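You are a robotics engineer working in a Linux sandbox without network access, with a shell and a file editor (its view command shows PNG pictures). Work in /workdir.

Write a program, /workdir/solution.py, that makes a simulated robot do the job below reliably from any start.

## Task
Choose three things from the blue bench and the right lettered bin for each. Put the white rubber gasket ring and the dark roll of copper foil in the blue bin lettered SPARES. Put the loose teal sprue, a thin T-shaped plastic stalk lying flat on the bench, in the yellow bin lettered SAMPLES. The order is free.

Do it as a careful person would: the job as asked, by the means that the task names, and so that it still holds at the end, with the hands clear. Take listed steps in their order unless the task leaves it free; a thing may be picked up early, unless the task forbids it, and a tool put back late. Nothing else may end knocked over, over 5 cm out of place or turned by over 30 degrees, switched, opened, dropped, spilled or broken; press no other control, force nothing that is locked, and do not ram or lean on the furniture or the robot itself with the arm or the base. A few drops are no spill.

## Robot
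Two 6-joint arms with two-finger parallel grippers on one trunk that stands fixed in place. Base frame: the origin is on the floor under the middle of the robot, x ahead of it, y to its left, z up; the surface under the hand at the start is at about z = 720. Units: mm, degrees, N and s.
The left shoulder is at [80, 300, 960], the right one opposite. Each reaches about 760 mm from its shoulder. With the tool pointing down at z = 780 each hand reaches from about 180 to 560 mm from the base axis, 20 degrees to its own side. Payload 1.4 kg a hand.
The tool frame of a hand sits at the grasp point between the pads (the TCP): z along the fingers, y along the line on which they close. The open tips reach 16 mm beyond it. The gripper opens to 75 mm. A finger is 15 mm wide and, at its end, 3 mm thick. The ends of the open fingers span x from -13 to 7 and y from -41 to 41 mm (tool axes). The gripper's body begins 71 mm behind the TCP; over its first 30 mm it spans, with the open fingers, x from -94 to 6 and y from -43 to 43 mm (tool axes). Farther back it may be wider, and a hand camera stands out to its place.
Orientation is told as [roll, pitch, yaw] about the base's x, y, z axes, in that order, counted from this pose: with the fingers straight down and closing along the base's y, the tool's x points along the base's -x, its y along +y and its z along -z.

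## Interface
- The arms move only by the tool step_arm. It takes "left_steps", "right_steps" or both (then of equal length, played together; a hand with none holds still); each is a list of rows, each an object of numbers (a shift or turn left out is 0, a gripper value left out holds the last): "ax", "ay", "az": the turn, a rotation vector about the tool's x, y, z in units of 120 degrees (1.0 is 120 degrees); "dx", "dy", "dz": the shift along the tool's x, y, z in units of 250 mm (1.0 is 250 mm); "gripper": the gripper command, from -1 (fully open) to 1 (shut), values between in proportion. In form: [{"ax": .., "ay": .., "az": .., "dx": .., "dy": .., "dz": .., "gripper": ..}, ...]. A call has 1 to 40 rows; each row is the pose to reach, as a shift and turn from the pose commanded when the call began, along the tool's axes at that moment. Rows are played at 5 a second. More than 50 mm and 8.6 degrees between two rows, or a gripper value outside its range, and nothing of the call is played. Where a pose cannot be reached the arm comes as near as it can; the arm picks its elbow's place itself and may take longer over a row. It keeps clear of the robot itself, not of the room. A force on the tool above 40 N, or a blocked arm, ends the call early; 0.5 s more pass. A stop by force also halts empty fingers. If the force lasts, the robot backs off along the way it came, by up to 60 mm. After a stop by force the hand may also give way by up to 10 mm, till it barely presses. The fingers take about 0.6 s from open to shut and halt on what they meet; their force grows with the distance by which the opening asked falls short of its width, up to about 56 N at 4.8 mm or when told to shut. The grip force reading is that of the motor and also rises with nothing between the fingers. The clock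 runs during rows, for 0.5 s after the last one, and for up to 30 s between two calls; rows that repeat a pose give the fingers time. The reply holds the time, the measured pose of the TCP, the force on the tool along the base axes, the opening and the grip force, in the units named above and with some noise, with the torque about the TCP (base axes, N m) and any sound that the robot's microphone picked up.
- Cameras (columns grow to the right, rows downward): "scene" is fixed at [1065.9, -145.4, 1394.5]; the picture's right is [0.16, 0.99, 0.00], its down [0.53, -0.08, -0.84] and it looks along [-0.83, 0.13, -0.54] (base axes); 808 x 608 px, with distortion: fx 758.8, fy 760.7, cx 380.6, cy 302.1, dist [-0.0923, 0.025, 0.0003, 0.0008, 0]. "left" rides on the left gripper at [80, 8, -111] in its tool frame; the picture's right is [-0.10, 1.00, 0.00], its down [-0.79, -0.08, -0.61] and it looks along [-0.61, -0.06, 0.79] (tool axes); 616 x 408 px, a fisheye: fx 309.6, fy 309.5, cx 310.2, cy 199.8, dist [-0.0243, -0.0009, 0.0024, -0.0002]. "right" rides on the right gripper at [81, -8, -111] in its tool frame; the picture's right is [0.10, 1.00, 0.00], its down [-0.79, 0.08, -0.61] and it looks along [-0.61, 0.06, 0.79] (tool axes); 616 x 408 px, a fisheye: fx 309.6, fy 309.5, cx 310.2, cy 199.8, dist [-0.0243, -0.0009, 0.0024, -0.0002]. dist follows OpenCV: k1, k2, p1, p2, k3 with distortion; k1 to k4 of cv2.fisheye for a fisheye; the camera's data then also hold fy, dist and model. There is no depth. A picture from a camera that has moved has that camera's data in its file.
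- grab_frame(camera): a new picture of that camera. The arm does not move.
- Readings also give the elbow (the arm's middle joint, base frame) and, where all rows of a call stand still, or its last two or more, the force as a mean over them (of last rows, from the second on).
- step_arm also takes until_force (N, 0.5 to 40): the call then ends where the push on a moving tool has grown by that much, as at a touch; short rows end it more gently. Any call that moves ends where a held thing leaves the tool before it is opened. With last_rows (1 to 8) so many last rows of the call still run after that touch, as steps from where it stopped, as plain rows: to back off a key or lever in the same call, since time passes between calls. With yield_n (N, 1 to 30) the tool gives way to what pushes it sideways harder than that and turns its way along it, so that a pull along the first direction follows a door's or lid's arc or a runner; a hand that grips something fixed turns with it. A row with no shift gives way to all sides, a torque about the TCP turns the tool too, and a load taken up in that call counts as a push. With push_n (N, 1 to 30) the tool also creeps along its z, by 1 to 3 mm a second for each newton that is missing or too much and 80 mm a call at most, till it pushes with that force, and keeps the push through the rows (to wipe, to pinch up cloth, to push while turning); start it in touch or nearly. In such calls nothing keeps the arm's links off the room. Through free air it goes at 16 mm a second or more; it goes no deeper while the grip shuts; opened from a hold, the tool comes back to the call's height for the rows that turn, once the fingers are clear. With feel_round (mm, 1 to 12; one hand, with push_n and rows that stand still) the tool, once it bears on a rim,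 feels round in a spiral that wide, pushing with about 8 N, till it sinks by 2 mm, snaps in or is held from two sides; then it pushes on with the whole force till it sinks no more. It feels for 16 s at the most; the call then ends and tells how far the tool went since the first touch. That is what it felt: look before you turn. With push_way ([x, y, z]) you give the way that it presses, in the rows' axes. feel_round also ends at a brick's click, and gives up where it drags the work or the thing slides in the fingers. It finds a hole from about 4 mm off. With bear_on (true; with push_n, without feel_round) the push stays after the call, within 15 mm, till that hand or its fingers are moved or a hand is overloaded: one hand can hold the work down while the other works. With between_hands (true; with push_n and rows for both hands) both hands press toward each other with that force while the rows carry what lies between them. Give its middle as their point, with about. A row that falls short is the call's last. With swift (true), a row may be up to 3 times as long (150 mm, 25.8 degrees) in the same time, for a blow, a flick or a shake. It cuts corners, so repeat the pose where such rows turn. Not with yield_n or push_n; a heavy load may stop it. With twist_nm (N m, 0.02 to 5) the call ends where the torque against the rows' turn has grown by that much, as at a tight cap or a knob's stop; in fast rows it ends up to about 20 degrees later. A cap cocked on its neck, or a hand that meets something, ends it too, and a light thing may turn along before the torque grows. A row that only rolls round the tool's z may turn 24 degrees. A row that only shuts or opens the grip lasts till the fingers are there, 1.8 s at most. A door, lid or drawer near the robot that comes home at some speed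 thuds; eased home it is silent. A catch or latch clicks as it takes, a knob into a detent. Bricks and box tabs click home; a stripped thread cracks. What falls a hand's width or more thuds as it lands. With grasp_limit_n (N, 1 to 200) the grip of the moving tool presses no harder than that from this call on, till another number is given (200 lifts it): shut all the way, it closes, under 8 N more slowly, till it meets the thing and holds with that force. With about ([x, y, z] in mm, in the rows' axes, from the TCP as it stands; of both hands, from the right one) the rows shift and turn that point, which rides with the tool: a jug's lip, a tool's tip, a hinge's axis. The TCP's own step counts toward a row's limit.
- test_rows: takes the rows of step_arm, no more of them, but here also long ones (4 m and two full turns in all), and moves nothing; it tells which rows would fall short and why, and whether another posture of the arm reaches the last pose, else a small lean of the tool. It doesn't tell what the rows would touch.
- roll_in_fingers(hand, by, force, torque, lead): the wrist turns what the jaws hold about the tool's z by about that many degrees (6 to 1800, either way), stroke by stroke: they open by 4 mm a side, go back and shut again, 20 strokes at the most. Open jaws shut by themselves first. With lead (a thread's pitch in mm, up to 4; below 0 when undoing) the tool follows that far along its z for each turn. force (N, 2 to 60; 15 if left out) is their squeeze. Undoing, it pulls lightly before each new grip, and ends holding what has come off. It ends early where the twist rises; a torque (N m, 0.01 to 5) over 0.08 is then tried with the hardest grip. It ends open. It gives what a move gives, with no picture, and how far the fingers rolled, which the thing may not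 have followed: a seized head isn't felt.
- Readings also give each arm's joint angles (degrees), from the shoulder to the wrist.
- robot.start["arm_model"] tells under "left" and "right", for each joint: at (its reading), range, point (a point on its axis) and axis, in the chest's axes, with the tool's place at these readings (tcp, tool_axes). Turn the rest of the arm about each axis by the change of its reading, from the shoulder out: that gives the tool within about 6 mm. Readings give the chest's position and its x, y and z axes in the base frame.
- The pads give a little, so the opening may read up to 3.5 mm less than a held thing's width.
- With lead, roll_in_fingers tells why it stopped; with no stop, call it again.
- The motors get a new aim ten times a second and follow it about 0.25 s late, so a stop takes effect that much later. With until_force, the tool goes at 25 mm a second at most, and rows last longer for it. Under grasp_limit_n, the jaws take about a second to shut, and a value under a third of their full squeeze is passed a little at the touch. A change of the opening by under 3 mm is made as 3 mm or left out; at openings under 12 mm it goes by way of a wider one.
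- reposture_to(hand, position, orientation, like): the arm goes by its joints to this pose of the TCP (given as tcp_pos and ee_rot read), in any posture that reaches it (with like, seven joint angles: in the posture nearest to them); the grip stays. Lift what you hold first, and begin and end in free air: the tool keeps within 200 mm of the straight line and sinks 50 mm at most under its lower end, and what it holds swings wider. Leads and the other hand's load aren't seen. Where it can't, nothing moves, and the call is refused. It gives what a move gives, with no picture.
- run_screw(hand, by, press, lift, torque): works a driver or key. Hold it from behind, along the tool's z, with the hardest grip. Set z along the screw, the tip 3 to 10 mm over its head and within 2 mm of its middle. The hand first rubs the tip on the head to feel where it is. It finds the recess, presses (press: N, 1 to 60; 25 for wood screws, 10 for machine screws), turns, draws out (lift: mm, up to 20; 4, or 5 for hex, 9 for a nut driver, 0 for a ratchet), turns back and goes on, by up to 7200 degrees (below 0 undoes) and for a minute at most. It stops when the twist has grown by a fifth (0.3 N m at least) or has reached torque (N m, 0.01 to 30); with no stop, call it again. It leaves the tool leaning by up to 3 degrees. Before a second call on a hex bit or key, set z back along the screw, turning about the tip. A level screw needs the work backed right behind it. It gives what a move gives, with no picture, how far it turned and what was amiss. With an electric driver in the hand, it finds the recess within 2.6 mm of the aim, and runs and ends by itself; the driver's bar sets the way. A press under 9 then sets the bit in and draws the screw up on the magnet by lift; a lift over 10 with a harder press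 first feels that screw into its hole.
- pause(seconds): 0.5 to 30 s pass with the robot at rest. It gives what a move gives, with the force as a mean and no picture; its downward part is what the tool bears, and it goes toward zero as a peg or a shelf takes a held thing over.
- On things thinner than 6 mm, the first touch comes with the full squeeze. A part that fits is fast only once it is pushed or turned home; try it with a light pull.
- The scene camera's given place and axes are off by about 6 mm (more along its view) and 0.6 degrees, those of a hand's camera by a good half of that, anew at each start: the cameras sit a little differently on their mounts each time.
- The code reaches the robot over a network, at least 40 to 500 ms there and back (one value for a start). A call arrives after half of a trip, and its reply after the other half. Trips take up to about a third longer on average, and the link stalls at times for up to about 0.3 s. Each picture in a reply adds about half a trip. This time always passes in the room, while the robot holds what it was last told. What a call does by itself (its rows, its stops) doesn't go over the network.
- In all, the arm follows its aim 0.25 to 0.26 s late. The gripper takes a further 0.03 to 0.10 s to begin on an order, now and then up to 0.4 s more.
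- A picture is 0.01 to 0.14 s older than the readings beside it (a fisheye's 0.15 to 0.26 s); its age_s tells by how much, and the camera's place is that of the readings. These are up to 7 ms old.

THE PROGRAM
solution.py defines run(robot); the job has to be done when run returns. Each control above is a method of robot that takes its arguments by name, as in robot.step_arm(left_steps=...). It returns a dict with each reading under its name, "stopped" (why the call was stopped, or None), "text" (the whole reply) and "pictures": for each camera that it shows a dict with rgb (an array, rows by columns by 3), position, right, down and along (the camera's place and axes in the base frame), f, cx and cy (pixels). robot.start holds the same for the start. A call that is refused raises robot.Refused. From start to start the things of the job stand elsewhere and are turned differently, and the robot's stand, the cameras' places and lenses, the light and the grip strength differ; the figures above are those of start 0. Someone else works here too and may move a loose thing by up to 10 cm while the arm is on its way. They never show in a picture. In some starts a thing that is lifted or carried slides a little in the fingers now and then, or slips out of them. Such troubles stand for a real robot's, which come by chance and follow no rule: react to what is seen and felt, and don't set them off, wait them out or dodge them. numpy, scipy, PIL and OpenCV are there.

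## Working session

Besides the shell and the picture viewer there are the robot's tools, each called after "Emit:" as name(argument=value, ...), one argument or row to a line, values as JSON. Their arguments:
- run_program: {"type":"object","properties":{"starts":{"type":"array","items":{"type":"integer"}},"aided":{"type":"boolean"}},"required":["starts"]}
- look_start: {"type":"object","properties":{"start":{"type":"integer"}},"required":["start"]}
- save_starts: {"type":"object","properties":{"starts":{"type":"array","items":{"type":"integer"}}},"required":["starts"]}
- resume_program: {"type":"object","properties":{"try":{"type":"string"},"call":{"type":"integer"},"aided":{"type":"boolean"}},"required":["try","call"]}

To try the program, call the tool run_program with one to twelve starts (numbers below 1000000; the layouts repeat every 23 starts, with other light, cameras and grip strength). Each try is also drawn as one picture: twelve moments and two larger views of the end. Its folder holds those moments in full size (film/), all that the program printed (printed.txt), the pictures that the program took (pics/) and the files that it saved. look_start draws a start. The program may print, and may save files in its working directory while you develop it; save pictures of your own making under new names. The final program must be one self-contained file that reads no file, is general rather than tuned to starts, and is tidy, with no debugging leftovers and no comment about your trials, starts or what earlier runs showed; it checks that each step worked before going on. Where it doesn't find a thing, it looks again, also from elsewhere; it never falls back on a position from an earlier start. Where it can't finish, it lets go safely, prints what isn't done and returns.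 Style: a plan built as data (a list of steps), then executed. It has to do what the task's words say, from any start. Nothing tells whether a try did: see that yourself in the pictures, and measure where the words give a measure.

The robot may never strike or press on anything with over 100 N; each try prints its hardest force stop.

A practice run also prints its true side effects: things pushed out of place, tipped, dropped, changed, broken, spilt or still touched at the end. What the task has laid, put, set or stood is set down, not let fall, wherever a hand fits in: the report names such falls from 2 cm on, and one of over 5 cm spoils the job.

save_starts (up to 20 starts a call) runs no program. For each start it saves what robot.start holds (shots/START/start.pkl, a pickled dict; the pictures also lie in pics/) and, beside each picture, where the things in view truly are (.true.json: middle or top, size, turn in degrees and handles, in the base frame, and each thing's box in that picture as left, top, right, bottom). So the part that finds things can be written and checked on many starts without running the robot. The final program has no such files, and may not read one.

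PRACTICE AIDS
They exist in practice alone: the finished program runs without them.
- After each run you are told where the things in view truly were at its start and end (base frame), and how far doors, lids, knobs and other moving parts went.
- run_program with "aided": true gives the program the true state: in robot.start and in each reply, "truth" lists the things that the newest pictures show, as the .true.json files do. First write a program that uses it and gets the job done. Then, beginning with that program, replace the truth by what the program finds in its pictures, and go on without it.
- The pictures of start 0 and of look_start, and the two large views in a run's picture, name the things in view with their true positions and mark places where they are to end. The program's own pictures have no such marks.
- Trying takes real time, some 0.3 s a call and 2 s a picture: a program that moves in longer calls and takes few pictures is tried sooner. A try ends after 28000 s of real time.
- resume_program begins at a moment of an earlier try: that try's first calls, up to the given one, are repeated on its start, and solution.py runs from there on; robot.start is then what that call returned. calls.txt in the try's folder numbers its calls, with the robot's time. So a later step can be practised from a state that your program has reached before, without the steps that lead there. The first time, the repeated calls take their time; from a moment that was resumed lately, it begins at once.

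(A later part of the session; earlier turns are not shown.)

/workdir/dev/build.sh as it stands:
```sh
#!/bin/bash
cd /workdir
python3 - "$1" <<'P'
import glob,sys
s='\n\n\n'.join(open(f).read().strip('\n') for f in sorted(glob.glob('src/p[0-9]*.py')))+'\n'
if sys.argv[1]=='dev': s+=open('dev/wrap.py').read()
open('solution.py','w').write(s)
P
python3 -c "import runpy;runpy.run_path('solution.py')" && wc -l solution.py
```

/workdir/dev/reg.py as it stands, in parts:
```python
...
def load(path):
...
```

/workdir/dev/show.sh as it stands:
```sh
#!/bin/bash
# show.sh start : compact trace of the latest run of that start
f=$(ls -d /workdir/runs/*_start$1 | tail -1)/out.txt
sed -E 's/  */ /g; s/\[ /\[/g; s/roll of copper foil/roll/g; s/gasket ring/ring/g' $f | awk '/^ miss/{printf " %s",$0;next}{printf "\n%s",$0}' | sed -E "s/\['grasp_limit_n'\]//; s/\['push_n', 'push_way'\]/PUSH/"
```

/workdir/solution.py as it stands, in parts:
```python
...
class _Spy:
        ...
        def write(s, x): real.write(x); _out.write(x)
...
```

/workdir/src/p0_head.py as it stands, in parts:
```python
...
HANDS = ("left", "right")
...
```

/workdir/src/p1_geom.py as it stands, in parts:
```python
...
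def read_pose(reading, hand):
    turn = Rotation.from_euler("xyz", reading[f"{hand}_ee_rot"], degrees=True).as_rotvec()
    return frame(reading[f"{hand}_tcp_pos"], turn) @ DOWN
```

View /workdir/view/a.png

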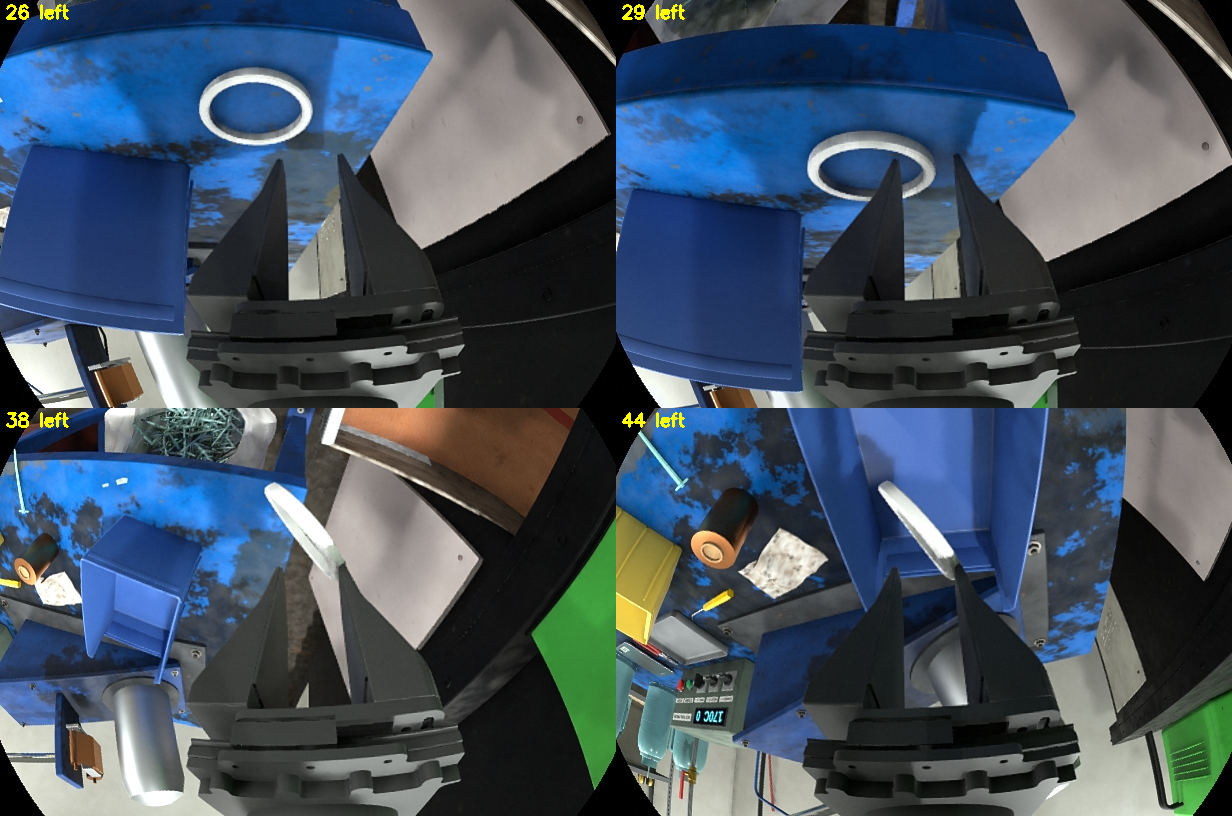

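```bash
cd /workdir && cat > dev/t33.py <<'P'
import pickle,glob,sys,numpy as np
np.set_printoptions(precision=1,suppress=True,linewidth=200)
for d in sorted(glob.glob('/workdir/runs/'+sys.argv[1]+'*')):
    try: L=pickle.load(open(d+'/log.pkl','rb'))
    except Exception: continue
    out=[]
    for n,(name,k,r) in enumerate(L):
        if name=='step_arm' and 'grasp_limit_n' in k and 'left_steps' in k and k['grasp_limit_n']<30:
            t=[t for t in r.get('truth',[]) if t['name']=='gasket ring']
            s=f"[{n+1}] ask{(1-k['left_steps'][0]['gripper'])*37.5:.1f}/{k['grasp_limit_n']} pitch{r['left_ee_rot'][0]:.0f},{r['left_ee_rot'][1]:.0f} w{r['left_gripper_width']} g{r['left_grip_force']}"
            for m in range(n+1,min(n+9,len(L))):
                nm,kk,rr=L[m]
                if nm=='step_arm' and 'grasp_limit_n' in kk: break
                if nm=='step_arm':
                    tt=[t for t in rr.get('truth',[]) if t['name']=='gasket ring']
                    s+=f" |{rr['left_gripper_width']},{rr['left_grip_force']}"+('!' if rr['stopped'] else '')+(f" h{tt[0]['top_z']-tt[0]['centre'][2]:.0f}" if tt and 'top_z' in tt[0] else '')
            out.append(s)
    print(d.split('/')[-1]); print('\n'.join('   '+o for o in out[:4]))
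P
python3 dev/t33.py 00[5-8] ; python3 dev/t33.py 010
```

```text
005_start200

006_start201
   [25] ask0.0/5 pitch-1,11 w5.2 g7.3
   [27] ask0.0/8 pitch-1,10 w5.2 g5.9
   [29] ask0.0/12 pitch-1,10 w3.7 g15.6
   [31] ask0.0/16 pitch-1,10 w4.1 g14.2
007_start202
   [25] ask0.0/12 pitch0,9 w3.2 g23.6 |3.2,23.4 h14 |2.9,21.9 h12 |2.9,22.2 h11 |2.9,22.5 h12 |2.9,21.9 h11 |2.9,22.1 h9
   [72] ask0.0/25 pitch-1,-0 w5.8 g25.8 |5.8,25.4 h4 |5.8,25.5 h4 |5.8,25.4 h4 |5.8,25.2 h4 |5.8,25.8 h4 |5.8,25.6 h4
007_start203
   [24] ask0.0/12 pitch-2,6 w3.1 g25.1 |2.9,24.9 h13 |2.9,24.6 h14 |2.9,24.5 h13 |2.9,24.3 h13 |2.9,24.1 h14 |2.9,24.5 h8
007_start204
   [24] ask0.0/12 pitch0,9 w4.4 g9.5 |4.4,8.9 h15 |4.4,9.4 h15 |4.4,8.8 h15 |4.4,9.1 h15 |4.4,9.6 h15 |4.4,9.4 h8
007_start205
   [24] ask0.0/12 pitch-2,10 w4.0 g13.9 |4.0,14.1 h14 |4.0,13.9 h16 |4.0,13.8 h16 |4.0,13.6 h16 |4.0,14.2 h16 |4.0,13.9 h8
007_start206
   [25] ask0.0/12 pitch-2,11 w3.4 g21.5 |3.2,20.6 h15 |3.2,20.6 h12 |3.2,20.0 h13 |3.2,20.4 h13 |3.2,20.4 h14 |3.2,20.2 h7
007_start207
   [25] ask0.0/12 pitch2,21 w4.2 g13.9 |3.8,14.0 h9 |3.8,13.6 h12 |3.8,13.4 h10 |3.8,12.9 h8 |3.8,13.9 h9 |3.8,13.1 h6
007_start208
   [25] ask0.0/12 pitch-13,11 w2.4 g27.2 |2.4,26.3 h14 |2.2,25.3 h16 |2.2,25.5 h18 |2.2,25.7 h17 |2.2,25.6 h17 |2.2,26.0 h14
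007_start209
   [24] ask0.0/12 pitch1,10 w0.9 g57.0
   [41] ask0.0/12 pitch1,-1 w4.3 g13.2 |4.0,12.8 h13 |4.0,12.9 h13 |4.0,12.5 h14 |4.0,12.5 h13 |4.0,12.4 h12 |4.0,12.4 h8
008_start210
   [24] ask2.5/14 pitch-1,11 w4.0 g12.4 |4.0,12.7 h14 |4.0,11.8 h14 |4.0,11.7 h15 |4.0,12.5 h14 |4.0,12.2 h14 |4.0,12.2 h8
008_start211
   [25] ask2.5/14 pitch2,7 w3.4 g21.1 |3.3,21.0 h11 |3.3,20.3 h12 |3.3,20.2 h11 |3.3,20.5 h11 |3.1,20.6 h11 |3.1,20.6 h7
008_start212
   [24] ask2.5/14 pitch1,13 w2.6 g28.3 |2.6,27.6 h14 |4.3,10.0! h15 |4.3,9.7 h16 |4.3,10.2 h15 |4.3,9.6 h15 |4.3,10.3 h15
008_start213
   [23] ask2.5/14 pitch-2,19 w4.2 g11.0 |4.2,11.0 h11 |4.2,10.8 h12 |4.2,10.9 h10 |4.2,11.4 h10 |4.2,10.9 h10 |4.2,11.5 h8
008_start214
   [24] ask2.5/14 pitch-0,12 w3.1 g22.2 |3.1,22.1 h14 |3.1,21.9 h14 |3.1,22.2 h14 |3.1,22.4 h14 |3.1,21.8 h13 |3.1,22.3 h8
008_start215
   [24] ask2.5/14 pitch0,13 w4.5 g10.2 |4.4,10.1 h13 |4.4,9.4 h14 |4.4,9.6 h13 |4.4,10.0 h13 |4.4,9.5 h13 |4.4,9.6 h7
008_start216
   [24] ask2.5/14 pitch-2,14 w4.3 g10.0 |4.3,9.5 h14 |4.1,9.3 h12 |4.1,8.5 h14 |4.1,10.3 h13 |4.1,9.5 h13 |4.1,9.1 h8
008_start218
   [24] ask2.5/14 pitch-2,-22 w3.9 g7.8 |3.9,6.9 h20 |3.9,7.4 h19 |3.9,7.9 h18 |3.9,7.2 h18 |3.9,7.4 h19 |3.9,7.2 h9
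008_start220
   [24] ask2.5/14 pitch4,10 w3.0 g25.8 |2.9,25.8 h14 |2.9,25.4 h19 |2.9,25.4 h18 |2.9,24.9 h17 |2.9,25.5 h18 |2.9,25.1 h7
010_start212
   [30] ask4.2/14 pitch1,14 w4.9 g4.0
   [31] ask3.2/14 pitch1,15 w4.6 g8.0 |4.6,8.1 h14 |4.6,8.2 h17 |4.6,8.0 h14 |4.6,7.9 h14 |4.6,7.5 h14 |4.6,8.1 h12
010_start221
   [30] ask4.2/14 pitch0,-28 w4.0 g5.1
   [31] ask3.2/14 pitch-0,-28 w4.4 g3.0
   [32] ask2.2/14 pitch-0,-28 w2.8 g5.0 |3.0,6.0 h21 |2.2,1.7! h29
```

```bash
cd /workdir && cat dev/lib.py && cat > dev/t34.py <<'P'
# slide of held things relative to the tool
import pickle,glob,sys,numpy as np
sys.path.insert(0,'/workdir/dev')
from lib import *
np.set_printoptions(precision=0,suppress=True,linewidth=200)
for d in sorted(glob.glob('/workdir/runs/'+sys.argv[1]+'*')):
    try: L=pickle.load(open(d+'/log.pkl','rb'))
    except Exception: continue
    rows={}
    for n,(name,k,r) in enumerate(L):
        if name!='step_arm': continue
        for t in r.get('truth',[]):
            if t['name'] in('roll of copper foil','plastic sprue'):
                for h in HANDS:
                    p=read_pose(r,h); rel=np.linalg.solve(p,np.r_[t['centre'],1])[:3]
                    if np.linalg.norm(rel)<70 and r[h+'_grip_force']>5 and r[h+'_gripper_width']>1.5: rows.setdefault(t['name'][:5],[]).append(np.r_[rel,r[h+'_gripper_width'],r[h+'_grip_force']])
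    print(d.split('/')[-1],*[f"{k}: span{np.ptp(np.array(v),axis=0)} w{v[0][3]} g{v[0][4]}" for k,v in rows.items()])
P
python3 dev/t34.py 0[01][0678]
```

```text
import sys,time,pickle,glob
sys.path.insert(0,'/workdir/dev')
for f in sorted(glob.glob('/workdir/src/p[0-9]*.py')): exec(compile(open(f).read(),f,'exec'))
cv2.setNumThreads(0);np.set_printoptions(precision=1,suppress=True,linewidth=200)
def loadset(s):
    L=pickle.load(open(f'/workdir/runs/004_start{s}/log.pkl','rb'));T={};V=[]
    for w,r,rd in L:
        for t in r.get('truth',[]): T[t['name']]=t
        if w=='grab':
            for n,p in r['pictures'].items(): V.append(View(n,p,rd));V[-1].reading=rd
    return V,T
def sheet(ims,out,cols,scale=1):
    ims=[cv2.resize(i,None,fx=scale,fy=scale,interpolation=cv2.INTER_AREA if scale<1 else cv2.INTER_CUBIC) for i in ims]
    h=max(i.shape[0] for i in ims);w=max(i.shape[1] for i in ims)
    S=np.zeros((h*((len(ims)+cols-1)//cols),w*cols,3),np.uint8)
    for k,i in enumerate(ims): S[k//cols*h:k//cols*h+i.shape[0],k%cols*w:k%cols*w+i.shape[1]]=i
    cv2.imwrite(out,S[...,::-1])
def masked(v):
    im=v.rgb.copy();c,_=cv2.findContours(v.free,cv2.RETR_LIST,cv2.CHAIN_APPROX_NONE);cv2.drawContours(im,c,-1,(255,0,255),1);return im
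006_start201 roll : span[2. 3. 4. 0. 2.] w59.2 g40.6 plast: span[3. 4. 2. 0. 1.] w5.5 g24.0
007_start202 roll : span[16.  8. 17.  0.  0.] w59.4 g41.4 plast: span[5. 2. 1. 0. 1.] w5.8 g25.8
007_start203 roll : span[ 5. 19.  2.  0.  1.] w59.0 g43.5 plast: span[2. 8. 2. 0. 1.] w5.7 g24.0
007_start204 roll : span[1. 8. 4. 0. 1.] w59.5 g40.9 plast: span[2. 2. 1. 0. 1.] w5.7 g28.9
007_start205 roll : span[ 4.  4. 13.  0.  2.] w59.2 g39.7 plast: span[ 2. 19.  4.  0.  0.] w5.8 g24.4
007_start206 roll : span[1. 2. 2. 0. 2.] w59.6 g42.1 plast: span[2. 5. 2. 0. 0.] w5.8 g23.4
007_start207 roll : span[6. 4. 5. 0. 1.] w59.1 g43.0 plast: span[2. 7. 3. 0. 0.] w5.6 g24.2
007_start208 roll : span[1. 2. 3. 0. 1.] w59.3 g44.1 plast: span[4. 2. 4. 0. 1.] w5.5 g28.4
007_start209 roll : span[5. 9. 2. 0. 1.] w58.9 g43.3 plast: span[ 1. 10.  4.  0.  1.] w5.6 g23.7
008_start210 roll : span[1. 1. 2. 0. 1.] w58.7 g41.2 plast: span[3. 4. 3. 0. 1.] w5.6 g25.2
008_start211 roll : span[ 7. 24.  4.  0.  1.] w58.8 g44.8 plast: span[5. 3. 4. 0. 1.] w5.5 g25.7
008_start212 plast: span[2. 8. 3. 0. 1.] w5.5 g25.1
008_start213 roll : span[15.  2.  5.  0.  1.] w59.3 g41.5 plast: span[ 1. 14.  3.  0.  1.] w5.7 g28.2
008_start214 roll : span[4. 5. 6. 0. 3.] w59.5 g40.3 plast: span[ 7. 10.  4.  0.  0.] w5.6 g27.3
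008_start215 roll : span[3. 5. 3. 0. 1.] w59.0 g39.8 plast: span[2. 5. 2. 0. 1.] w5.6 g25.0
008_start216 roll : span[5. 6. 2. 0. 1.] w58.9 g45.7 plast: span[2. 2. 2. 0. 1.] w5.5 g28.1
008_start218 roll : span[45. 23. 30.  0.  2.] w59.3 g40.8 plast: span[4. 9. 2. 0. 1.] w5.7 g24.6
008_start220 plast: span[3. 2. 1. 0. 1.] w5.5 g27.3 roll : span[2. 5. 5. 0. 1.] w59.0 g41.6
010_start212 roll : span[8. 8. 3. 0. 1.] w59.4 g42.1 plast: span[2. 6. 3. 0. 1.] w5.8 g24.7
010_start221 roll : span[5. 4. 4. 0. 1.] w59.2 g45.3 plast: span[2. 2. 2. 0. 1.] w5.6 g24.7
```

```bash
cd /workdir && cat > dev/t35.py <<'P'
import pickle,glob,sys,numpy as np
sys.path.insert(0,'/workdir/dev')
from lib import *
np.set_printoptions(precision=0,suppress=True,linewidth=200)
for a in sys.argv[2:]:
    d=sorted(glob.glob('/workdir/runs/'+a))[-1]
    L=pickle.load(open(d+'/log.pkl','rb')); print(d)
    for n,(name,k,r) in enumerate(L):
        if name!='step_arm': continue
        for t in r.get('truth',[]):
            if sys.argv[1] in t['name']:
                for h in HANDS:
                    p=read_pose(r,h); rel=np.linalg.solve(p,np.r_[t['centre'],1])[:3]
                    if np.linalg.norm(rel)<70 and r[h+'_grip_force']>5 and r[h+'_gripper_width']>1.5: print(' ',n+1,h,rel,p[:3,3],'rot',np.array(r[h+'_ee_rot']),t['centre'],t.get('top_z'),t.get('tilt'),r[h+'_gripper_width'],r[h+'_grip_force'])
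P
python3 dev/t35.py roll 007_start202 008_start218 007_start205 008_start213
```

```text
/workdir/runs/007_start202
  48 left [-0.  1. 26.] [303. 319. 786.] rot [ -1. -25.  46.] [311.0, 327.0, 762.0] None 0 59.4 41.4
  49 left [12.  2. 42.] [296. 320. 946.] rot [  0. -24.  45.] [299.0, 326.0, 903.0] None 0 59.0 41.8
  50 left [15. -5. 42.] [309. 544. 939.] rot [  0. -23.  44.] [314.0, 543.0, 894.0] None 2 59.0 41.8
  53 left [16. -5. 43.] [314. 550. 909.] rot [  1. -24.  44.] [319.0, 549.0, 864.0] None 1 59.0 41.6
  54 left [15. -5. 43.] [317. 554. 873.] rot [  0. -25.  45.] [324.0, 554.0, 828.0] None 1 59.0 41.8
  55 left [15. -6. 44.] [317. 554. 833.] rot [  0. -25.  44.] [324.0, 553.0, 787.0] None 1 59.0 41.5
  56 left [15. -6. 43.] [322. 559. 811.] rot [  0. -27.  44.] [330.0, 559.0, 766.0] None 1 59.0 41.5
  57 left [16. -6. 43.] [322. 559. 812.] rot [  0. -27.  44.] [330.0, 559.0, 766.0] None 1 59.0 41.9
/workdir/runs/008_start218
  66 right [-4.  4. 12.] [538. -49. 770.] rot [  4. -31.  69.] [537.0, -38.0, 762.0] None 0 59.3 40.8
  67 right [-32.  -8. -10.] [533. -51. 928.] rot [  6. -30.  68.] [550.0, -33.0, 952.0] None 3 59.3 40.9
  68 right [13. 15. 20.] [459. 103. 949.] rot [ -0. -36.  76.] [444.0, 107.0, 925.0] None 3 59.3 40.4
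  71 right [-4.  8. 15.] [458. 102. 887.] rot [  4. -30.  73.] [453.0, 114.0, 877.0] None 1 59.3 40.7
  72 right [-5.  7. 15.] [462. 104. 860.] rot [  3. -31.  74.] [458.0, 118.0, 850.0] None 0 59.0 39.5
  73 right [-4.  7. 18.] [462. 104. 816.] rot [  3. -31.  74.] [458.0, 118.0, 803.0] None 0 59.0 38.9
  74 right [-3.  7. 18.] [461. 104. 783.] rot [  3. -31.  74.] [457.0, 117.0, 770.0] None 0 59.0 38.8
  75 right [-4.  7. 17.] [463. 106. 779.] rot [  2. -32.  74.] [459.0, 119.0, 767.0] None 1 59.0 39.4
/workdir/runs/007_start205
  47 left [11.  6. 17.] [510. -30. 782.] rot [ -1. -27. -46.] [513.0, -24.0, 762.0] None 0 59.2 39.7
  48 left [15.  5. 22.] [510. -27. 933.] rot [ -0. -28. -46.] [511.0, -22.0, 907.0] None 1 59.0 38.2
  49 left [13.  3. 26.] [442. 150. 922.] rot [ -2. -24. -21.] [441.0, 153.0, 893.0] None 2 58.9 37.6
  52 left [13.  3. 25.] [446. 150. 899.] rot [ -1. -26. -21.] [446.0, 153.0, 871.0] None 1 58.9 37.6
  53 left [14.  4. 25.] [448. 149. 865.] rot [ -1. -26. -20.] [448.0, 152.0, 836.0] None 1 58.9 38.0
  54 left [15.  5. 30.] [447. 148. 825.] rot [ -1. -26. -20.] [448.0, 152.0, 792.0] None 2 58.9 37.3
  55 left [16.  3. 29.] [450. 148. 800.] rot [ -1. -27. -20.] [450.0, 151.0, 767.0] None 2 58.9 37.3
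  56 left [15.  4. 29.] [450. 148. 800.] rot [ -1. -27. -20.] [451.0, 151.0, 767.0] None 2 58.9 37.5
/workdir/runs/008_start213
  62 left [-0.  0. 26.] [362.  27. 786.] rot [ -2. -21.  60.] [367.0, 35.0, 762.0] None 0 59.3 41.5
  63 left [ 3. -0. 27.] [359.  24. 947.] rot [ -3. -21.  60.] [364.0, 29.0, 921.0] None 1 59.3 42.1
  64 left [14. -1. 24.] [504. 186. 965.] rot [  1. -26. -71.] [503.0, 188.0, 938.0] None 1 59.3 42.4
  67 left [13. -1. 23.] [510. 194. 914.] rot [  0. -27. -71.] [509.0, 194.0, 887.0] None 1 59.3 41.8
  68 left [14. -1. 23.] [508. 193. 874.] rot [  0. -27. -71.] [507.0, 194.0, 847.0] None 0 59.3 42.4
  69 left [15.  1. 22.] [510. 190. 836.] rot [  1. -27. -71.] [510.0, 193.0, 810.0] None 0 59.3 41.6
  70 left [15.  0. 22.] [508. 190. 802.] rot [  0. -27. -70.] [507.0, 193.0, 775.0] None 1 59.3 42.1
  71 left [15.  1. 22.] [510. 190. 792.] rot [  0. -27. -70.] [510.0, 193.0, 766.0] None 0 59.3 41.8
```

```bash
cd /workdir && cat > dev/x1.py <<'P'
import numpy as np
from scipy.spatial.transform import Rotation
def run(robot):
    st={'r':robot.start}
    def ring():
        t=[t for t in st['r'].get('truth',[]) if t['name']=='gasket ring']
        return (t[0]['centre'],t[0]['top_z']) if t else None
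    def go(dz,gap,n,**k):
        R=Rotation.from_euler('xyz',st['r']['left_ee_rot'],degrees=True).as_matrix()@np.diag([-1,1,-1])
        d=R.T@[0,0,dz]/250
        rows=[dict(dx=d[0]*min(1,(i+1)/(n-1)),dy=d[1]*min(1,(i+1)/(n-1)),dz=d[2]*min(1,(i+1)/(n-1)),**({} if gap is None else {'gripper':1-gap/37.5})) for i in range(n)]
        r=st['r']=robot.step_arm(left_steps=rows,**k)
        return f"w{r['left_gripper_width']} g{r['left_grip_force']}{'!' if r['stopped'] else ''} z{r['left_tcp_pos'][2]}"
    def down():
        R=Rotation.from_euler('xyz',st['r']['left_ee_rot'],degrees=True).as_matrix()@np.diag([-1,1,-1])
        for _ in range(4):
            z=st['r']['left_tcp_pos'][2]
            st['r']=robot.step_arm(left_steps=[{'dz':0}]*8,push_n=2,push_way=(R.T@[0,0,-1]).tolist())
            if z-st['r']['left_tcp_pos'][2]<10: break
    for ask in (4.5,4.0,3.5,3.5,3.0,3.5,2.5,3.5):
        s=go(0,ask,6); s+=' | up '+go(50,None,5)+str(ring()); go(-35,None,5); down(); go(6,None,3); go(0,26,4); go(40,None,5)
        print('ask',ask,s,'after',ring()); go(-30,None,5); down()
P
cp dev/x1.py solution.py; sed -n 26,30p runs/010_start212/calls.txt
```

```text
26 68.7 s step_arm
27 71.2 s step_arm
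28 71.4 s grab_frame
29 75.0 s step_arm
30 76.6 s step_arm
```

Emit:
resume_program(
  try="010_start212",
  call=27,
  aided=true,
)

```text
start 212: the program ran to its end; ended at 213 s after 77 calls; force stops 0; side effects: none; picture: runs/011_start212/film.png
truly, at the start (base frame, mm): gasket ring middle [405.0, 315.0, 723.0]; spares bin middle [474.0, 152.0, 782.0], turned 62.0 degrees; roll of copper foil middle [535.0, -66.0, 762.0], turned 9.0 degrees; plastic sprue middle [389.0, -117.0, 723.0], turned -90.0 degrees; sample bin middle [479.0, -333.0, 782.0], turned 144.0 degrees; gasket pick middle [657.0, -302.0, 728.0], turned -86.0 degrees; white rag middle [645.0, -88.0, 724.0], its own corners [[658.0, -6.0, 728.0], [702.0, -151.0, 722.0], [618.0, -160.0, 724.0], [583.0, -38.0, 723.0]], 91% lying open; gasket tray middle [715.0, -530.0, 731.0], turned -90.0 degrees
truly, at the end (base frame, mm): gasket ring middle [418.0, 323.0, 723.0]; spares bin middle [474.0, 152.0, 782.0], turned 62.0 degrees; roll of copper foil middle [535.0, -66.0, 762.0], turned 9.0 degrees; plastic sprue middle [389.0, -117.0, 723.0], turned -90.0 degrees; sample bin middle [479.0, -333.0, 782.0], turned 144.0 degrees
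truly, parts that move: power switch of the foil press turns from 0 (shut) to 90 (open) degrees: 90 at the start, 90 to 90 on the way, 90 at the end; heat switch of the foil press turns from 0 (shut) to 90 (open) degrees: 90 at the start, 90 to 90 on the way, 90 at the end
ask 4.5 w4.9 g6.0 z740.2 | up w4.9 g6.0 z773.5([396.0, 320.0, 745.0], 759.0) after ([404.0, 320.0, 723.0], 727.0)
ask 4.0 w4.9 g6.4 z740.1 | up w4.9 g6.6 z773.7([396.0, 322.0, 745.0], 759.0) after ([405.0, 320.0, 723.0], 727.0)
ask 3.5 w4.9 g6.8 z740.3 | up w4.6 g6.3 z775.8([398.0, 320.0, 747.0], 761.0) after ([407.0, 318.0, 723.0], 727.0)
ask 3.5 w4.6 g7.6 z740.2 | up w4.6 g7.9 z773.5([401.0, 321.0, 744.0], 759.0) after ([410.0, 321.0, 723.0], 727.0)
ask 3.0 w4.3 g9.2! z741.0 | up w4.3 g9.3 z784.7([403.0, 322.0, 756.0], 770.0) after ([412.0, 321.0, 723.0], 727.0)
ask 3.5 w4.6 g10.5 z740.3 | up w4.3 g9.8 z774.6([405.0, 323.0, 746.0], 760.0) after ([413.0, 322.0, 723.0], 727.0)
ask 2.5 w4.3 g9.6! z741.1 | up w4.3 g9.4 z783.9([407.0, 324.0, 755.0], 770.0) after ([416.0, 322.0, 723.0], 727.0)
ask 3.5 w4.3 g11.2 z739.9 | up w4.3 g10.3 z773.0([409.0, 324.0, 745.0], 759.0) after ([418.0, 323.0, 723.0], 727.0)
```

Emit:
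resume_program(
  try="010_start221",
  call=27,
  aided=true,
)

```text
start 221: the program ran to its end; ended at 228 s after 87 calls; force stops 1, the hardest at 40 N; side effects: none; picture: runs/012_start221/film.png
truly, at the start (base frame, mm): gasket ring middle [405.0, 315.0, 723.0]; spares bin middle [565.0, 170.0, 782.0], turned 76.0 degrees; roll of copper foil middle [527.0, -70.0, 762.0], turned 165.0 degrees; plastic sprue middle [389.0, -117.0, 723.0], turned -90.0 degrees; sample bin middle [446.0, -326.0, 782.0], turned -70.0 degrees; gasket pick middle [657.0, -302.0, 728.0], turned -86.0 degrees; white rag middle [645.0, -88.0, 724.0], its own corners [[658.0, -6.0, 728.0], [702.0, -151.0, 722.0], [618.0, -160.0, 724.0], [583.0, -38.0, 723.0]], 91% lying open; gasket tray middle [715.0, -530.0, 731.0], turned -90.0 degrees
truly, at the end (base frame, mm): gasket ring middle [421.0, 317.0, 723.0]; spares bin middle [565.0, 170.0, 782.0], turned 76.0 degrees; roll of copper foil middle [527.0, -70.0, 762.0], turned 165.0 degrees; plastic sprue middle [389.0, -117.0, 723.0], turned -90.0 degrees; sample bin middle [446.0, -326.0, 782.0], turned -70.0 degrees
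truly, parts that move: power switch of the foil press turns from 0 (shut) to 90 (open) degrees: 90 at the start, 90 to 90 on the way, 90 at the end; heat switch of the foil press turns from 0 (shut) to 90 (open) degrees: 90 at the start, 90 to 90 on the way, 90 at the end
ask 4.5 w4.6 g3.3 z730.9 | up w4.6 g2.8 z771.2([397.0, 317.0, 749.0], 766.0) after ([407.0, 315.0, 723.0], 727.0)
ask 4.0 w4.2 g5.9 z731.0 | up w4.0 g5.5 z771.1([400.0, 317.0, 749.0], 766.0) after ([408.0, 315.0, 723.0], 727.0)
ask 3.5 w4.4 g2.6! z731.0 | up w4.2 g1.6! z736.6([406.0, 310.0, 725.0], 732.0) after ([409.0, 312.0, 723.0], 727.0)
ask 3.5 w4.2 g6.2 z730.4 | up w4.0 g5.4 z769.7([404.0, 317.0, 749.0], 765.0) after ([412.0, 315.0, 723.0], 727.0)
ask 3.0 w3.8 g8.8 z730.5 | up w3.6 g7.7 z770.0([406.0, 317.0, 750.0], 766.0) after ([414.0, 315.0, 723.0], 727.0)
ask 3.5 w4.2 g5.8 z730.4 | up w4.2 g5.5 z770.6([407.0, 317.0, 749.0], 766.0) after ([415.0, 314.0, 723.0], 727.0)
ask 2.5 w3.2 g7.8! z730.7 | up w3.2 g7.5 z775.8([413.0, 318.0, 753.0], 772.0) after ([422.0, 315.0, 723.0], 727.0)
ask 3.5 w4.0 g6.8 z730.2 | up w4.0 g7.2 z770.2([415.0, 319.0, 749.0], 766.0) after ([421.0, 317.0, 723.0], 727.0)
```

```bash
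cd /workdir && cat > dev/x2.py <<'P'
import numpy as np
from scipy.spatial.transform import Rotation
def run(robot):
    st={'r':robot.start}
    def ring():
        t=[t for t in st['r'].get('truth',[]) if t['name']=='gasket ring']
        return (t[0]['centre'],t[0]['top_z']) if t else None
    def go(v,gap,n,**k):
        R=Rotation.from_euler('xyz',st['r']['left_ee_rot'],degrees=True).as_matrix()@np.diag([-1,1,-1])
        d=R.T@v/250
        rows=[dict(dx=d[0]*min(1,(i+1)/(n-1)),dy=d[1]*min(1,(i+1)/(n-1)),dz=d[2]*min(1,(i+1)/(n-1)),**({} if gap is None else {'gripper':1-gap/37.5})) for i in range(n)]
        r=st['r']=robot.step_arm(left_steps=rows,**k)
        print(v,gap,f"w{r['left_gripper_width']} g{r['left_grip_force']}{'!' if r['stopped'] else ''} {r['left_tcp_pos']}",ring())
    def down():
        R=Rotation.from_euler('xyz',st['r']['left_ee_rot'],degrees=True).as_matrix()@np.diag([-1,1,-1])
        for _ in range(6):
            z=st['r']['left_tcp_pos'][2]
            st['r']=robot.step_arm(left_steps=[{'dz':0}]*8,push_n=2,push_way=(R.T@[0,0,-1]).tolist())
            if z-st['r']['left_tcp_pos'][2]<10: break
        print('down',st['r']['left_tcp_pos'],ring())
    go([-120,70,0],None,10); go([0,0,-150],None,14); down(); go([0,0,45],None,5)
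    down(); go([0,0,45],None,5)
    down(); go([0,0,5],None,3); go([0,12,0],None,4); go([0,0,40],None,5)
    down(); go([0,0,5],None,3); go([0,-12,0],None,4); go([0,0,40],None,5)
P
cp dev/x2.py solution.py
```

```text
(no output)
```

Emit:
resume_program(
  try="010_start221",
  call=34,
  aided=true,
)

```text
start 221: the program ran to its end; ended at 129 s after 22 calls; force stops 0; side effects: ring is still touched; picture: runs/013_start221/film.png
truly, at the start (base frame, mm): gasket ring middle [405.0, 315.0, 723.0]; spares bin middle [565.0, 170.0, 782.0], turned 76.0 degrees; roll of copper foil middle [527.0, -70.0, 762.0], turned 165.0 degrees; plastic sprue middle [389.0, -117.0, 723.0], turned -90.0 degrees; sample bin middle [446.0, -326.0, 782.0], turned -70.0 degrees; gasket pick middle [657.0, -302.0, 728.0], turned -86.0 degrees; white rag middle [645.0, -88.0, 724.0], its own corners [[658.0, -6.0, 728.0], [702.0, -151.0, 722.0], [618.0, -160.0, 724.0], [583.0, -38.0, 723.0]], 91% lying open; gasket tray middle [715.0, -530.0, 731.0], turned -90.0 degrees
truly, at the end (base frame, mm): gasket ring middle [406.0, 347.0, 738.0]; spares bin middle [565.0, 170.0, 782.0], turned 76.0 degrees; roll of copper foil middle [527.0, -70.0, 762.0], turned 165.0 degrees; plastic sprue middle [389.0, -117.0, 723.0], turned -90.0 degrees; sample bin middle [446.0, -326.0, 782.0], turned -70.0 degrees
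truly, parts that move: heated die of the foil press slides from 0 (shut) to 56 (open) mm: -0 at the start, -0 to -0 on the way, -0 at the end
[-120, 70, 0] None w26.4 g0.0 [401.7, 352.5, 931.1] ([405.0, 353.0, 896.0], 925.0)
[0, 0, -150] None w26.4 g0.1 [401.3, 352.6, 785.4] ([406.0, 353.0, 751.0], 780.0)
down [402.8, 352.5, 730.8] ([410.0, 340.0, 724.0], 727.0)
[0, 0, 45] None w26.4 g0.0 [396.6, 351.2, 765.7] ([403.0, 343.0, 739.0], 760.0)
down [403.0, 352.6, 730.7] ([408.0, 340.0, 724.0], 727.0)
[0, 0, 45] None w26.4 g0.1 [396.4, 351.6, 764.7] ([403.0, 343.0, 738.0], 759.0)
down [404.6, 352.4, 730.8] ([409.0, 340.0, 724.0], 727.0)
[0, 0, 5] None w26.4 g0.1 [404.6, 352.6, 730.9] ([409.0, 340.0, 724.0], 727.0)
[0, 12, 0] None w26.4 g0.1 [403.4, 362.1, 731.4] ([408.0, 345.0, 724.0], 727.0)
[0, 0, 40] None w26.4 g0.0 [399.2, 361.8, 764.5] ([405.0, 352.0, 738.0], 759.0)
down [406.1, 363.5, 730.8] ([410.0, 350.0, 724.0], 727.0)
[0, 0, 5] None w26.4 g0.2 [406.1, 363.7, 731.0] ([410.0, 350.0, 724.0], 727.0)
[0, -12, 0] None w26.0 g0.1 [406.3, 360.4, 731.2] ([410.0, 349.0, 724.0], 727.0)
[0, 0, 40] None w26.4 g0.0 [399.0, 353.8, 764.3] ([406.0, 347.0, 738.0], 759.0)
```

```bash
cd /workdir && dev/build.sh dev >/dev/null; dev/show.sh 218 | cut -c1-220 | grep -A14 -E "^ ?66 " ; python3 - <<'P'
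import pickle
L=pickle.load(open('/workdir/runs/008_start218/log.pkl','rb'))
for n in (66,67,68,69,70,71):
    name,k,r=L[n-1]
    print(n,name,r['time_s'],r['right_tcp_pos'],r['right_joint angles'],r['right_ft_force'],[t['centre'] for t in r['truth'] if 'roll' in t['name']], r['text'].split('\n')[-1][:100])
P
```

```text
66 step_arm 148.5 [538.0, -49.0, 770.1] [23.1, 60.6, 0.0, 62.8, 36.6, 65.1, -42.6] [2.2, 1.8, 1.9] [[537.0, -38.0, 762.0]] chest axes: [[1.0, 0.0, 0.0], [0.0, 1.0, 0.0], [0.0, 0.0, 1.0]]
67 step_arm 152.7 [533.2, -51.2, 928.4] [23.1, 64.9, 0.0, 17.2, 80.6, 64.9, -42.5] [3.3, 1.9, -1.4] [[550.0, -33.0, 952.0]] chest axes: [[1.0, 0.0, 0.0], [0.0, 1.0, 0.0], [0.0, 0.0, 1.0]]
68 step_arm 154.8 [458.7, 102.8, 948.8] [41.8, 53.2, 0.0, 37.9, 58.2, 71.0, -29.0] [-12.9, -11.4, -6.5] [[444.0, 107.0, 925.0]] chest axes: [[1.0, 0.0, 0.0], [0.0, 1.0, 0.0], [0.0, 0.0, 1.0]]Traceback (most recent call last):
  File "<stdin>", line 5, in <module>
KeyError: 'time_s'
```

```bash
cd /workdir && sed -E 's/  */ /g; s/\[ /\[/g' runs/008_start218/out.txt | cut -c1-200 | grep -B3 -A22 -E "^ ?66 "; sed -n 64,69p runs/008_start218/calls.txt
```

```text
 miss [1. -0.4 -1.3 -0.3 0.2 -0.1]
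 65 view right UNMATCHED surprise at tcp [0. 0. 0. 0. 0. 0.]
 refine roll of copper foil ['r'] 0.21/0.81 [549.9 -45.1 720. 0. ] shift [-0.9 -8.6 0. 0. ]
 66 148.5 r n 7 at[550.5 -39.3 776.6] lag[-1.4 -1.5 -4.3 0.1 0.7 0.1] F[2.2, 1.8, 1.9] w59.3 g40.8 0.0 ['grasp_limit_n'] 
 TRUTH roll of copper foil [550.0, -33.0, 952.0] 161.0 3
 67 152.7 r n17 at[545.3 -41.7 934.2] lag[8.6 4.1 18. 1.8 -3.3 0.1] F[3.3, 1.9, -1.4] w59.3 g40.9 
 miss [-4.8 -2.9 -6. -1. 2.6 0. ]
 TRUTH roll of copper foil [444.0, 107.0, 925.0] 166.0 3
 68 154.8 r n 6 at[465.4 114.6 957.5] lag[3.2 2.3 3.8 0.8 -0.6 -0.4] F[-12.9, -11.4, -6.5] w59.3 g40.4 
 69 view right UNMATCHED surprise at tcp [0. 0. 0. 0. 0. 0.]
 TRUTH roll of copper foil [443.0, 107.0, 915.0] 166.0 1
 refine SAMPLES bin ['r', 's'] 0.82/1.00 [506.4 -352. 720. 71.7] shift [-2.3 0.1 0. 0.8]
 refine SPARES bin ['r', 's'] 0.67/0.89 [480.7 99.5 720. -174.9] shift [-10. -1.7 0. 0.4]
 TRUTH roll of copper foil [453.0, 114.0, 877.0] 165.0 1
 71 157.9 r n 8 at[465.8 114. 894.5] lag[5.2 4.5 7.9 1.4 -1.3 -0. ] F[-2.0, -1.2, -2.5] w59.3 g40.7 
 miss [-2.9 -3. -8.4 -0.9 1. -0.3]
 TRUTH roll of copper foil [458.0, 118.0, 850.0] 161.0 0
 72 160.0 r n 5 at[469.3 116.4 867.5] lag[4.6 5.1 3.5 1.3 -1.1 0.4] F[0.2, 0.6, 0.0] w59.0 g39.5 
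 miss [0.6 -0.6 4.5 0.1 -0.2 -0.4]
 TRUTH roll of copper foil [458.0, 118.0, 803.0] 160.0 0
 73 162.5 r n 7 at[469.4 117. 823.5] lag[3.9 5.2 2.9 1.5 -1.1 0.2] F[2.1, 1.9, -0.2] w59.0 g38.9 
 miss [0.7 -0.1 0.5 -0.2 0.1 0.2]
 TRUTH roll of copper foil [457.0, 117.0, 770.0] 160.0 0
 74 164.7 r n 5 at[468.5 116.2 790.6] lag[4.2 6.1 3.3 1.7 -1.1 0.1] F[-0.2, 0.4, -0.6] w59.0 g38.8 
 miss [-0.2 -0.9 -0.4 -0.2 -0. 0.1]
 TRUTH roll of copper foil [459.0, 119.0, 767.0] 160.0 1
64 145.5 s grab_frame
65 148.5 s step_arm
66 152.7 s step_arm
67 154.8 s step_arm
68 154.9 s grab_frame
69 155.4 s grab_frame
```

```bash
cd /workdir && python3 - <<'P'
import pickle
L=pickle.load(open('/workdir/runs/008_start218/log.pkl','rb'))
k=L[66][1]; k2=L[67][1]
open('solution.py','w').write(f'''
K={k!r}
K2={k2!r}
def run(robot):
    def show(r):
        print(r.get('time_s'),r.get('right_tcp_pos'),r.get('right_joint angles'),r.get('right_ft_force'),[t['centre'] for t in r['truth'] if 'roll' in t['name']])
    show(robot.step_arm(**K))
    for i in range(4): show(robot.grab_frame(camera='scene'))
    for i in range(4): show(robot.pause(seconds=0.5))
    show(robot.step_arm(**K2))
    for i in range(4): show(robot.grab_frame(camera='scene'))
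    for i in range(3): show(robot.pause(seconds=0.5))
''')
print(len(k['right_steps']))
P
```

```text
18
```

Emit:
resume_program(
  try="008_start218",
  call=65,
  aided=true,
)

```text
start 218: the program ran to its end; ended at 164 s after 17 calls; force stops 0; side effects: foil roll is still touched; picture: runs/014_start218/film.png
truly, at the start (base frame, mm): gasket ring middle [405.0, 315.0, 723.0]; spares bin middle [476.0, 103.0, 782.0], turned 96.0 degrees; roll of copper foil middle [537.0, -38.0, 762.0], turned 161.0 degrees; plastic sprue middle [389.0, -118.0, 723.0], turned -90.0 degrees; sample bin middle [497.0, -358.0, 782.0], turned -20.0 degrees
truly, at the end (base frame, mm): gasket ring middle [541.0, 83.0, 727.0]; spares bin middle [478.0, 97.0, 782.0], turned 94.0 degrees; roll of copper foil middle [454.0, 115.0, 938.0], turned 166.0 degrees; plastic sprue middle [389.0, -118.0, 723.0], turned -90.0 degrees; sample bin middle [497.0, -358.0, 782.0], turned -20.0 degrees; white rag middle [645.0, -88.0, 724.0], its own corners [[658.0, -6.0, 728.0], [701.0, -151.0, 722.0], [618.0, -161.0, 724.0], [583.0, -38.0, 723.0]], 91% lying open; heated die of the foil press middle [880.0, 38.0, 977.0], slid to -0.0 (shut 0.0, open 56.0)
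truly, parts that move: heated die of the foil press slides from 0 (shut) to 56 (open) mm: -0 at the start, -0 to -0 on the way, -0 at the end
152.7 [532.1, -52.1, 927.4] [23.1, 64.9, 0.0, 17.4, 80.8, 65.0, -42.5] [0.6, 0.4, -1.2] [[549.0, -34.0, 952.0]]
None None None None [[551.0, -33.0, 952.0]]
None None None None [[552.0, -32.0, 949.0]]
None None None None [[551.0, -33.0, 947.0]]
None None None None [[548.0, -34.0, 942.0]]
154.6 [535.0, -50.6, 919.6] [23.1, 66.0, 0.0, 17.2, 80.0, 65.0, -42.5] [4.5, 2.0, -4.2] [[528.0, -43.0, 906.0]]
155.8 [535.2, -50.5, 919.7] [23.1, 66.0, 0.0, 17.2, 79.9, 65.0, -42.5] [4.8, 2.8, -3.3] [[528.0, -43.0, 906.0]]
156.9 [535.2, -50.6, 919.8] [23.1, 65.9, 0.0, 17.2, 79.9, 65.0, -42.5] [4.3, 1.9, -3.6] [[528.0, -43.0, 906.0]]
158.0 [535.2, -50.6, 919.9] [23.1, 65.9, 0.0, 17.2, 79.9, 65.0, -42.5] [5.0, 3.6, -2.5] [[528.0, -43.0, 906.0]]
160.0 [460.3, 103.0, 948.6] [41.8, 53.1, 0.0, 38.2, 57.7, 71.0, -28.9] [-12.5, -10.5, -6.3] [[428.0, 92.0, 890.0]]
None None None None [[428.0, 92.0, 890.0]]
None None None None [[428.0, 92.0, 885.0]]
None None None None [[428.0, 92.0, 884.0]]
None None None None [[432.0, 96.0, 892.0]]
162.0 [457.6, 100.7, 943.7] [41.8, 53.5, 0.0, 38.2, 58.5, 71.0, -28.9] [-12.4, -11.0, -6.7] [[452.0, 114.0, 933.0]]
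163.1 [458.6, 101.8, 946.2] [41.8, 53.5, 0.0, 37.7, 58.6, 71.0, -28.9] [-12.2, -8.8, -6.3] [[454.0, 115.0, 938.0]]
164.2 [458.6, 101.8, 946.2] [41.8, 53.5, 0.0, 37.7, 58.6, 71.0, -28.9] [-11.3, -9.2, -6.6] [[454.0, 115.0, 938.0]]
```

```bash
cd /workdir && ls runs/014_start218/pics runs/014_start218/film | head -40; python3 - <<'P'
import cv2,glob,numpy as np
fs=sorted(glob.glob('/workdir/runs/014_start218/pics/*scene.png'))
print(fs)
ims=[cv2.imread(f) for f in (fs[0],fs[-1])]
cv2.imwrite('/workdir/view/a.png',np.hstack(ims))
P
```

```text
runs/014_start218/film:
00_0s.png
01_11s.png
02_57s.png
03_71s.png
04_83s.png
05_108s.png
06_124s.png
07_148s.png
08_153s.png
09_153s.png
10_161s.png
11_164s.png

runs/014_start218/pics:
085_scene.json
085_scene.png
086_scene.json
086_scene.png
087_scene.json
087_scene.png
088_scene.json
088_scene.png
094_scene.json
094_scene.png
095_scene.json
095_scene.png
096_scene.json
096_scene.png
097_scene.json
097_scene.png
['/workdir/runs/014_start218/pics/085_scene.png', '/workdir/runs/014_start218/pics/086_scene.png', '/workdir/runs/014_start218/pics/087_scene.png', '/workdir/runs/014_start218/pics/088_scene.png', '/workdir/runs/014_start218/pics/094_scene.png', '/workdir/runs/014_start218/pics/095_scene.png', '/workdir/runs/014_start218/pics/096_scene.png', '/workdir/runs/014_start218/pics/097_scene.png']
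```

View /workdir/view/a.png

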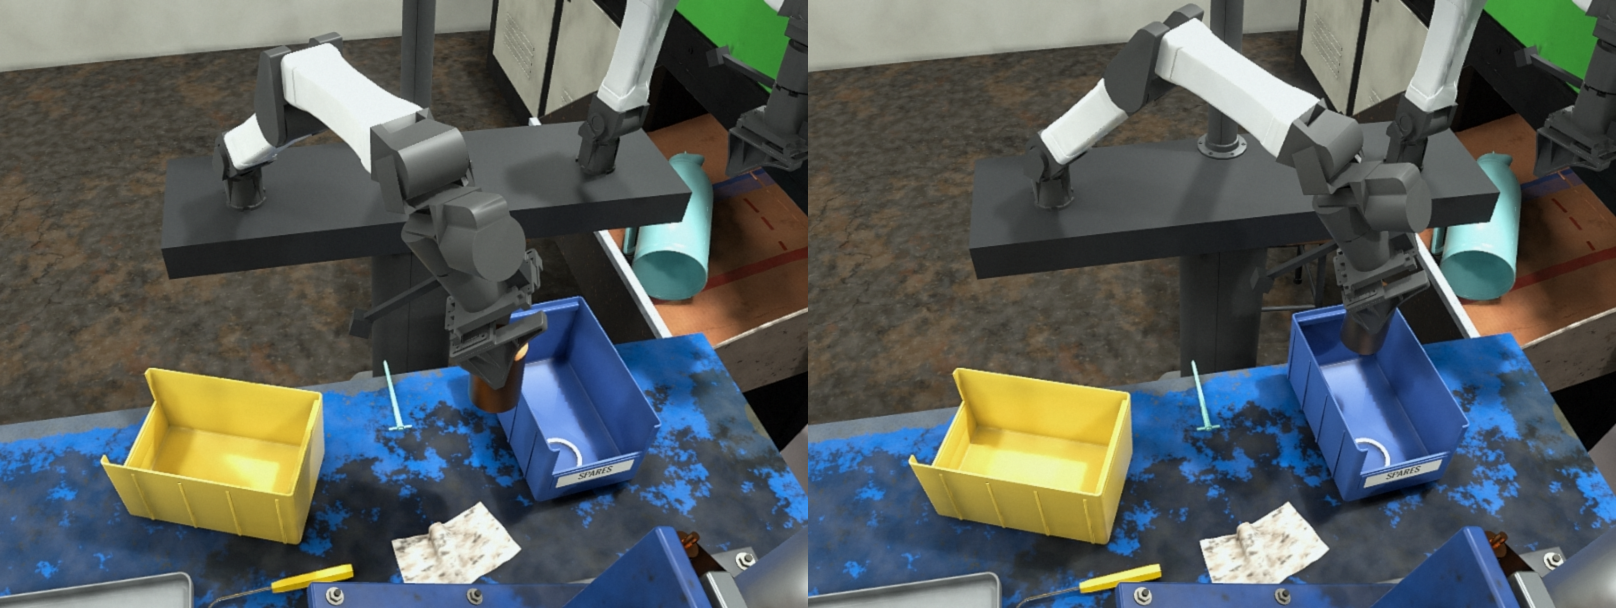

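```bash
cd /workdir && python3 - <<'P'
import cv2,glob,numpy as np
fs=sorted(glob.glob('/workdir/runs/014_start218/pics/*scene.png'))
ims=[cv2.imread(f) for f in fs]
def mix(a,b): 
    a,b=[cv2.cvtColor(x,cv2.COLOR_BGR2GRAY) for x in (a,b)]
    return np.dstack([a,a,b])[:480,180:720]
cv2.imwrite('/workdir/view/a.png',np.hstack([mix(ims[0],ims[3]),mix(ims[4],ims[7])]))
P
```

```text
(no output)
```

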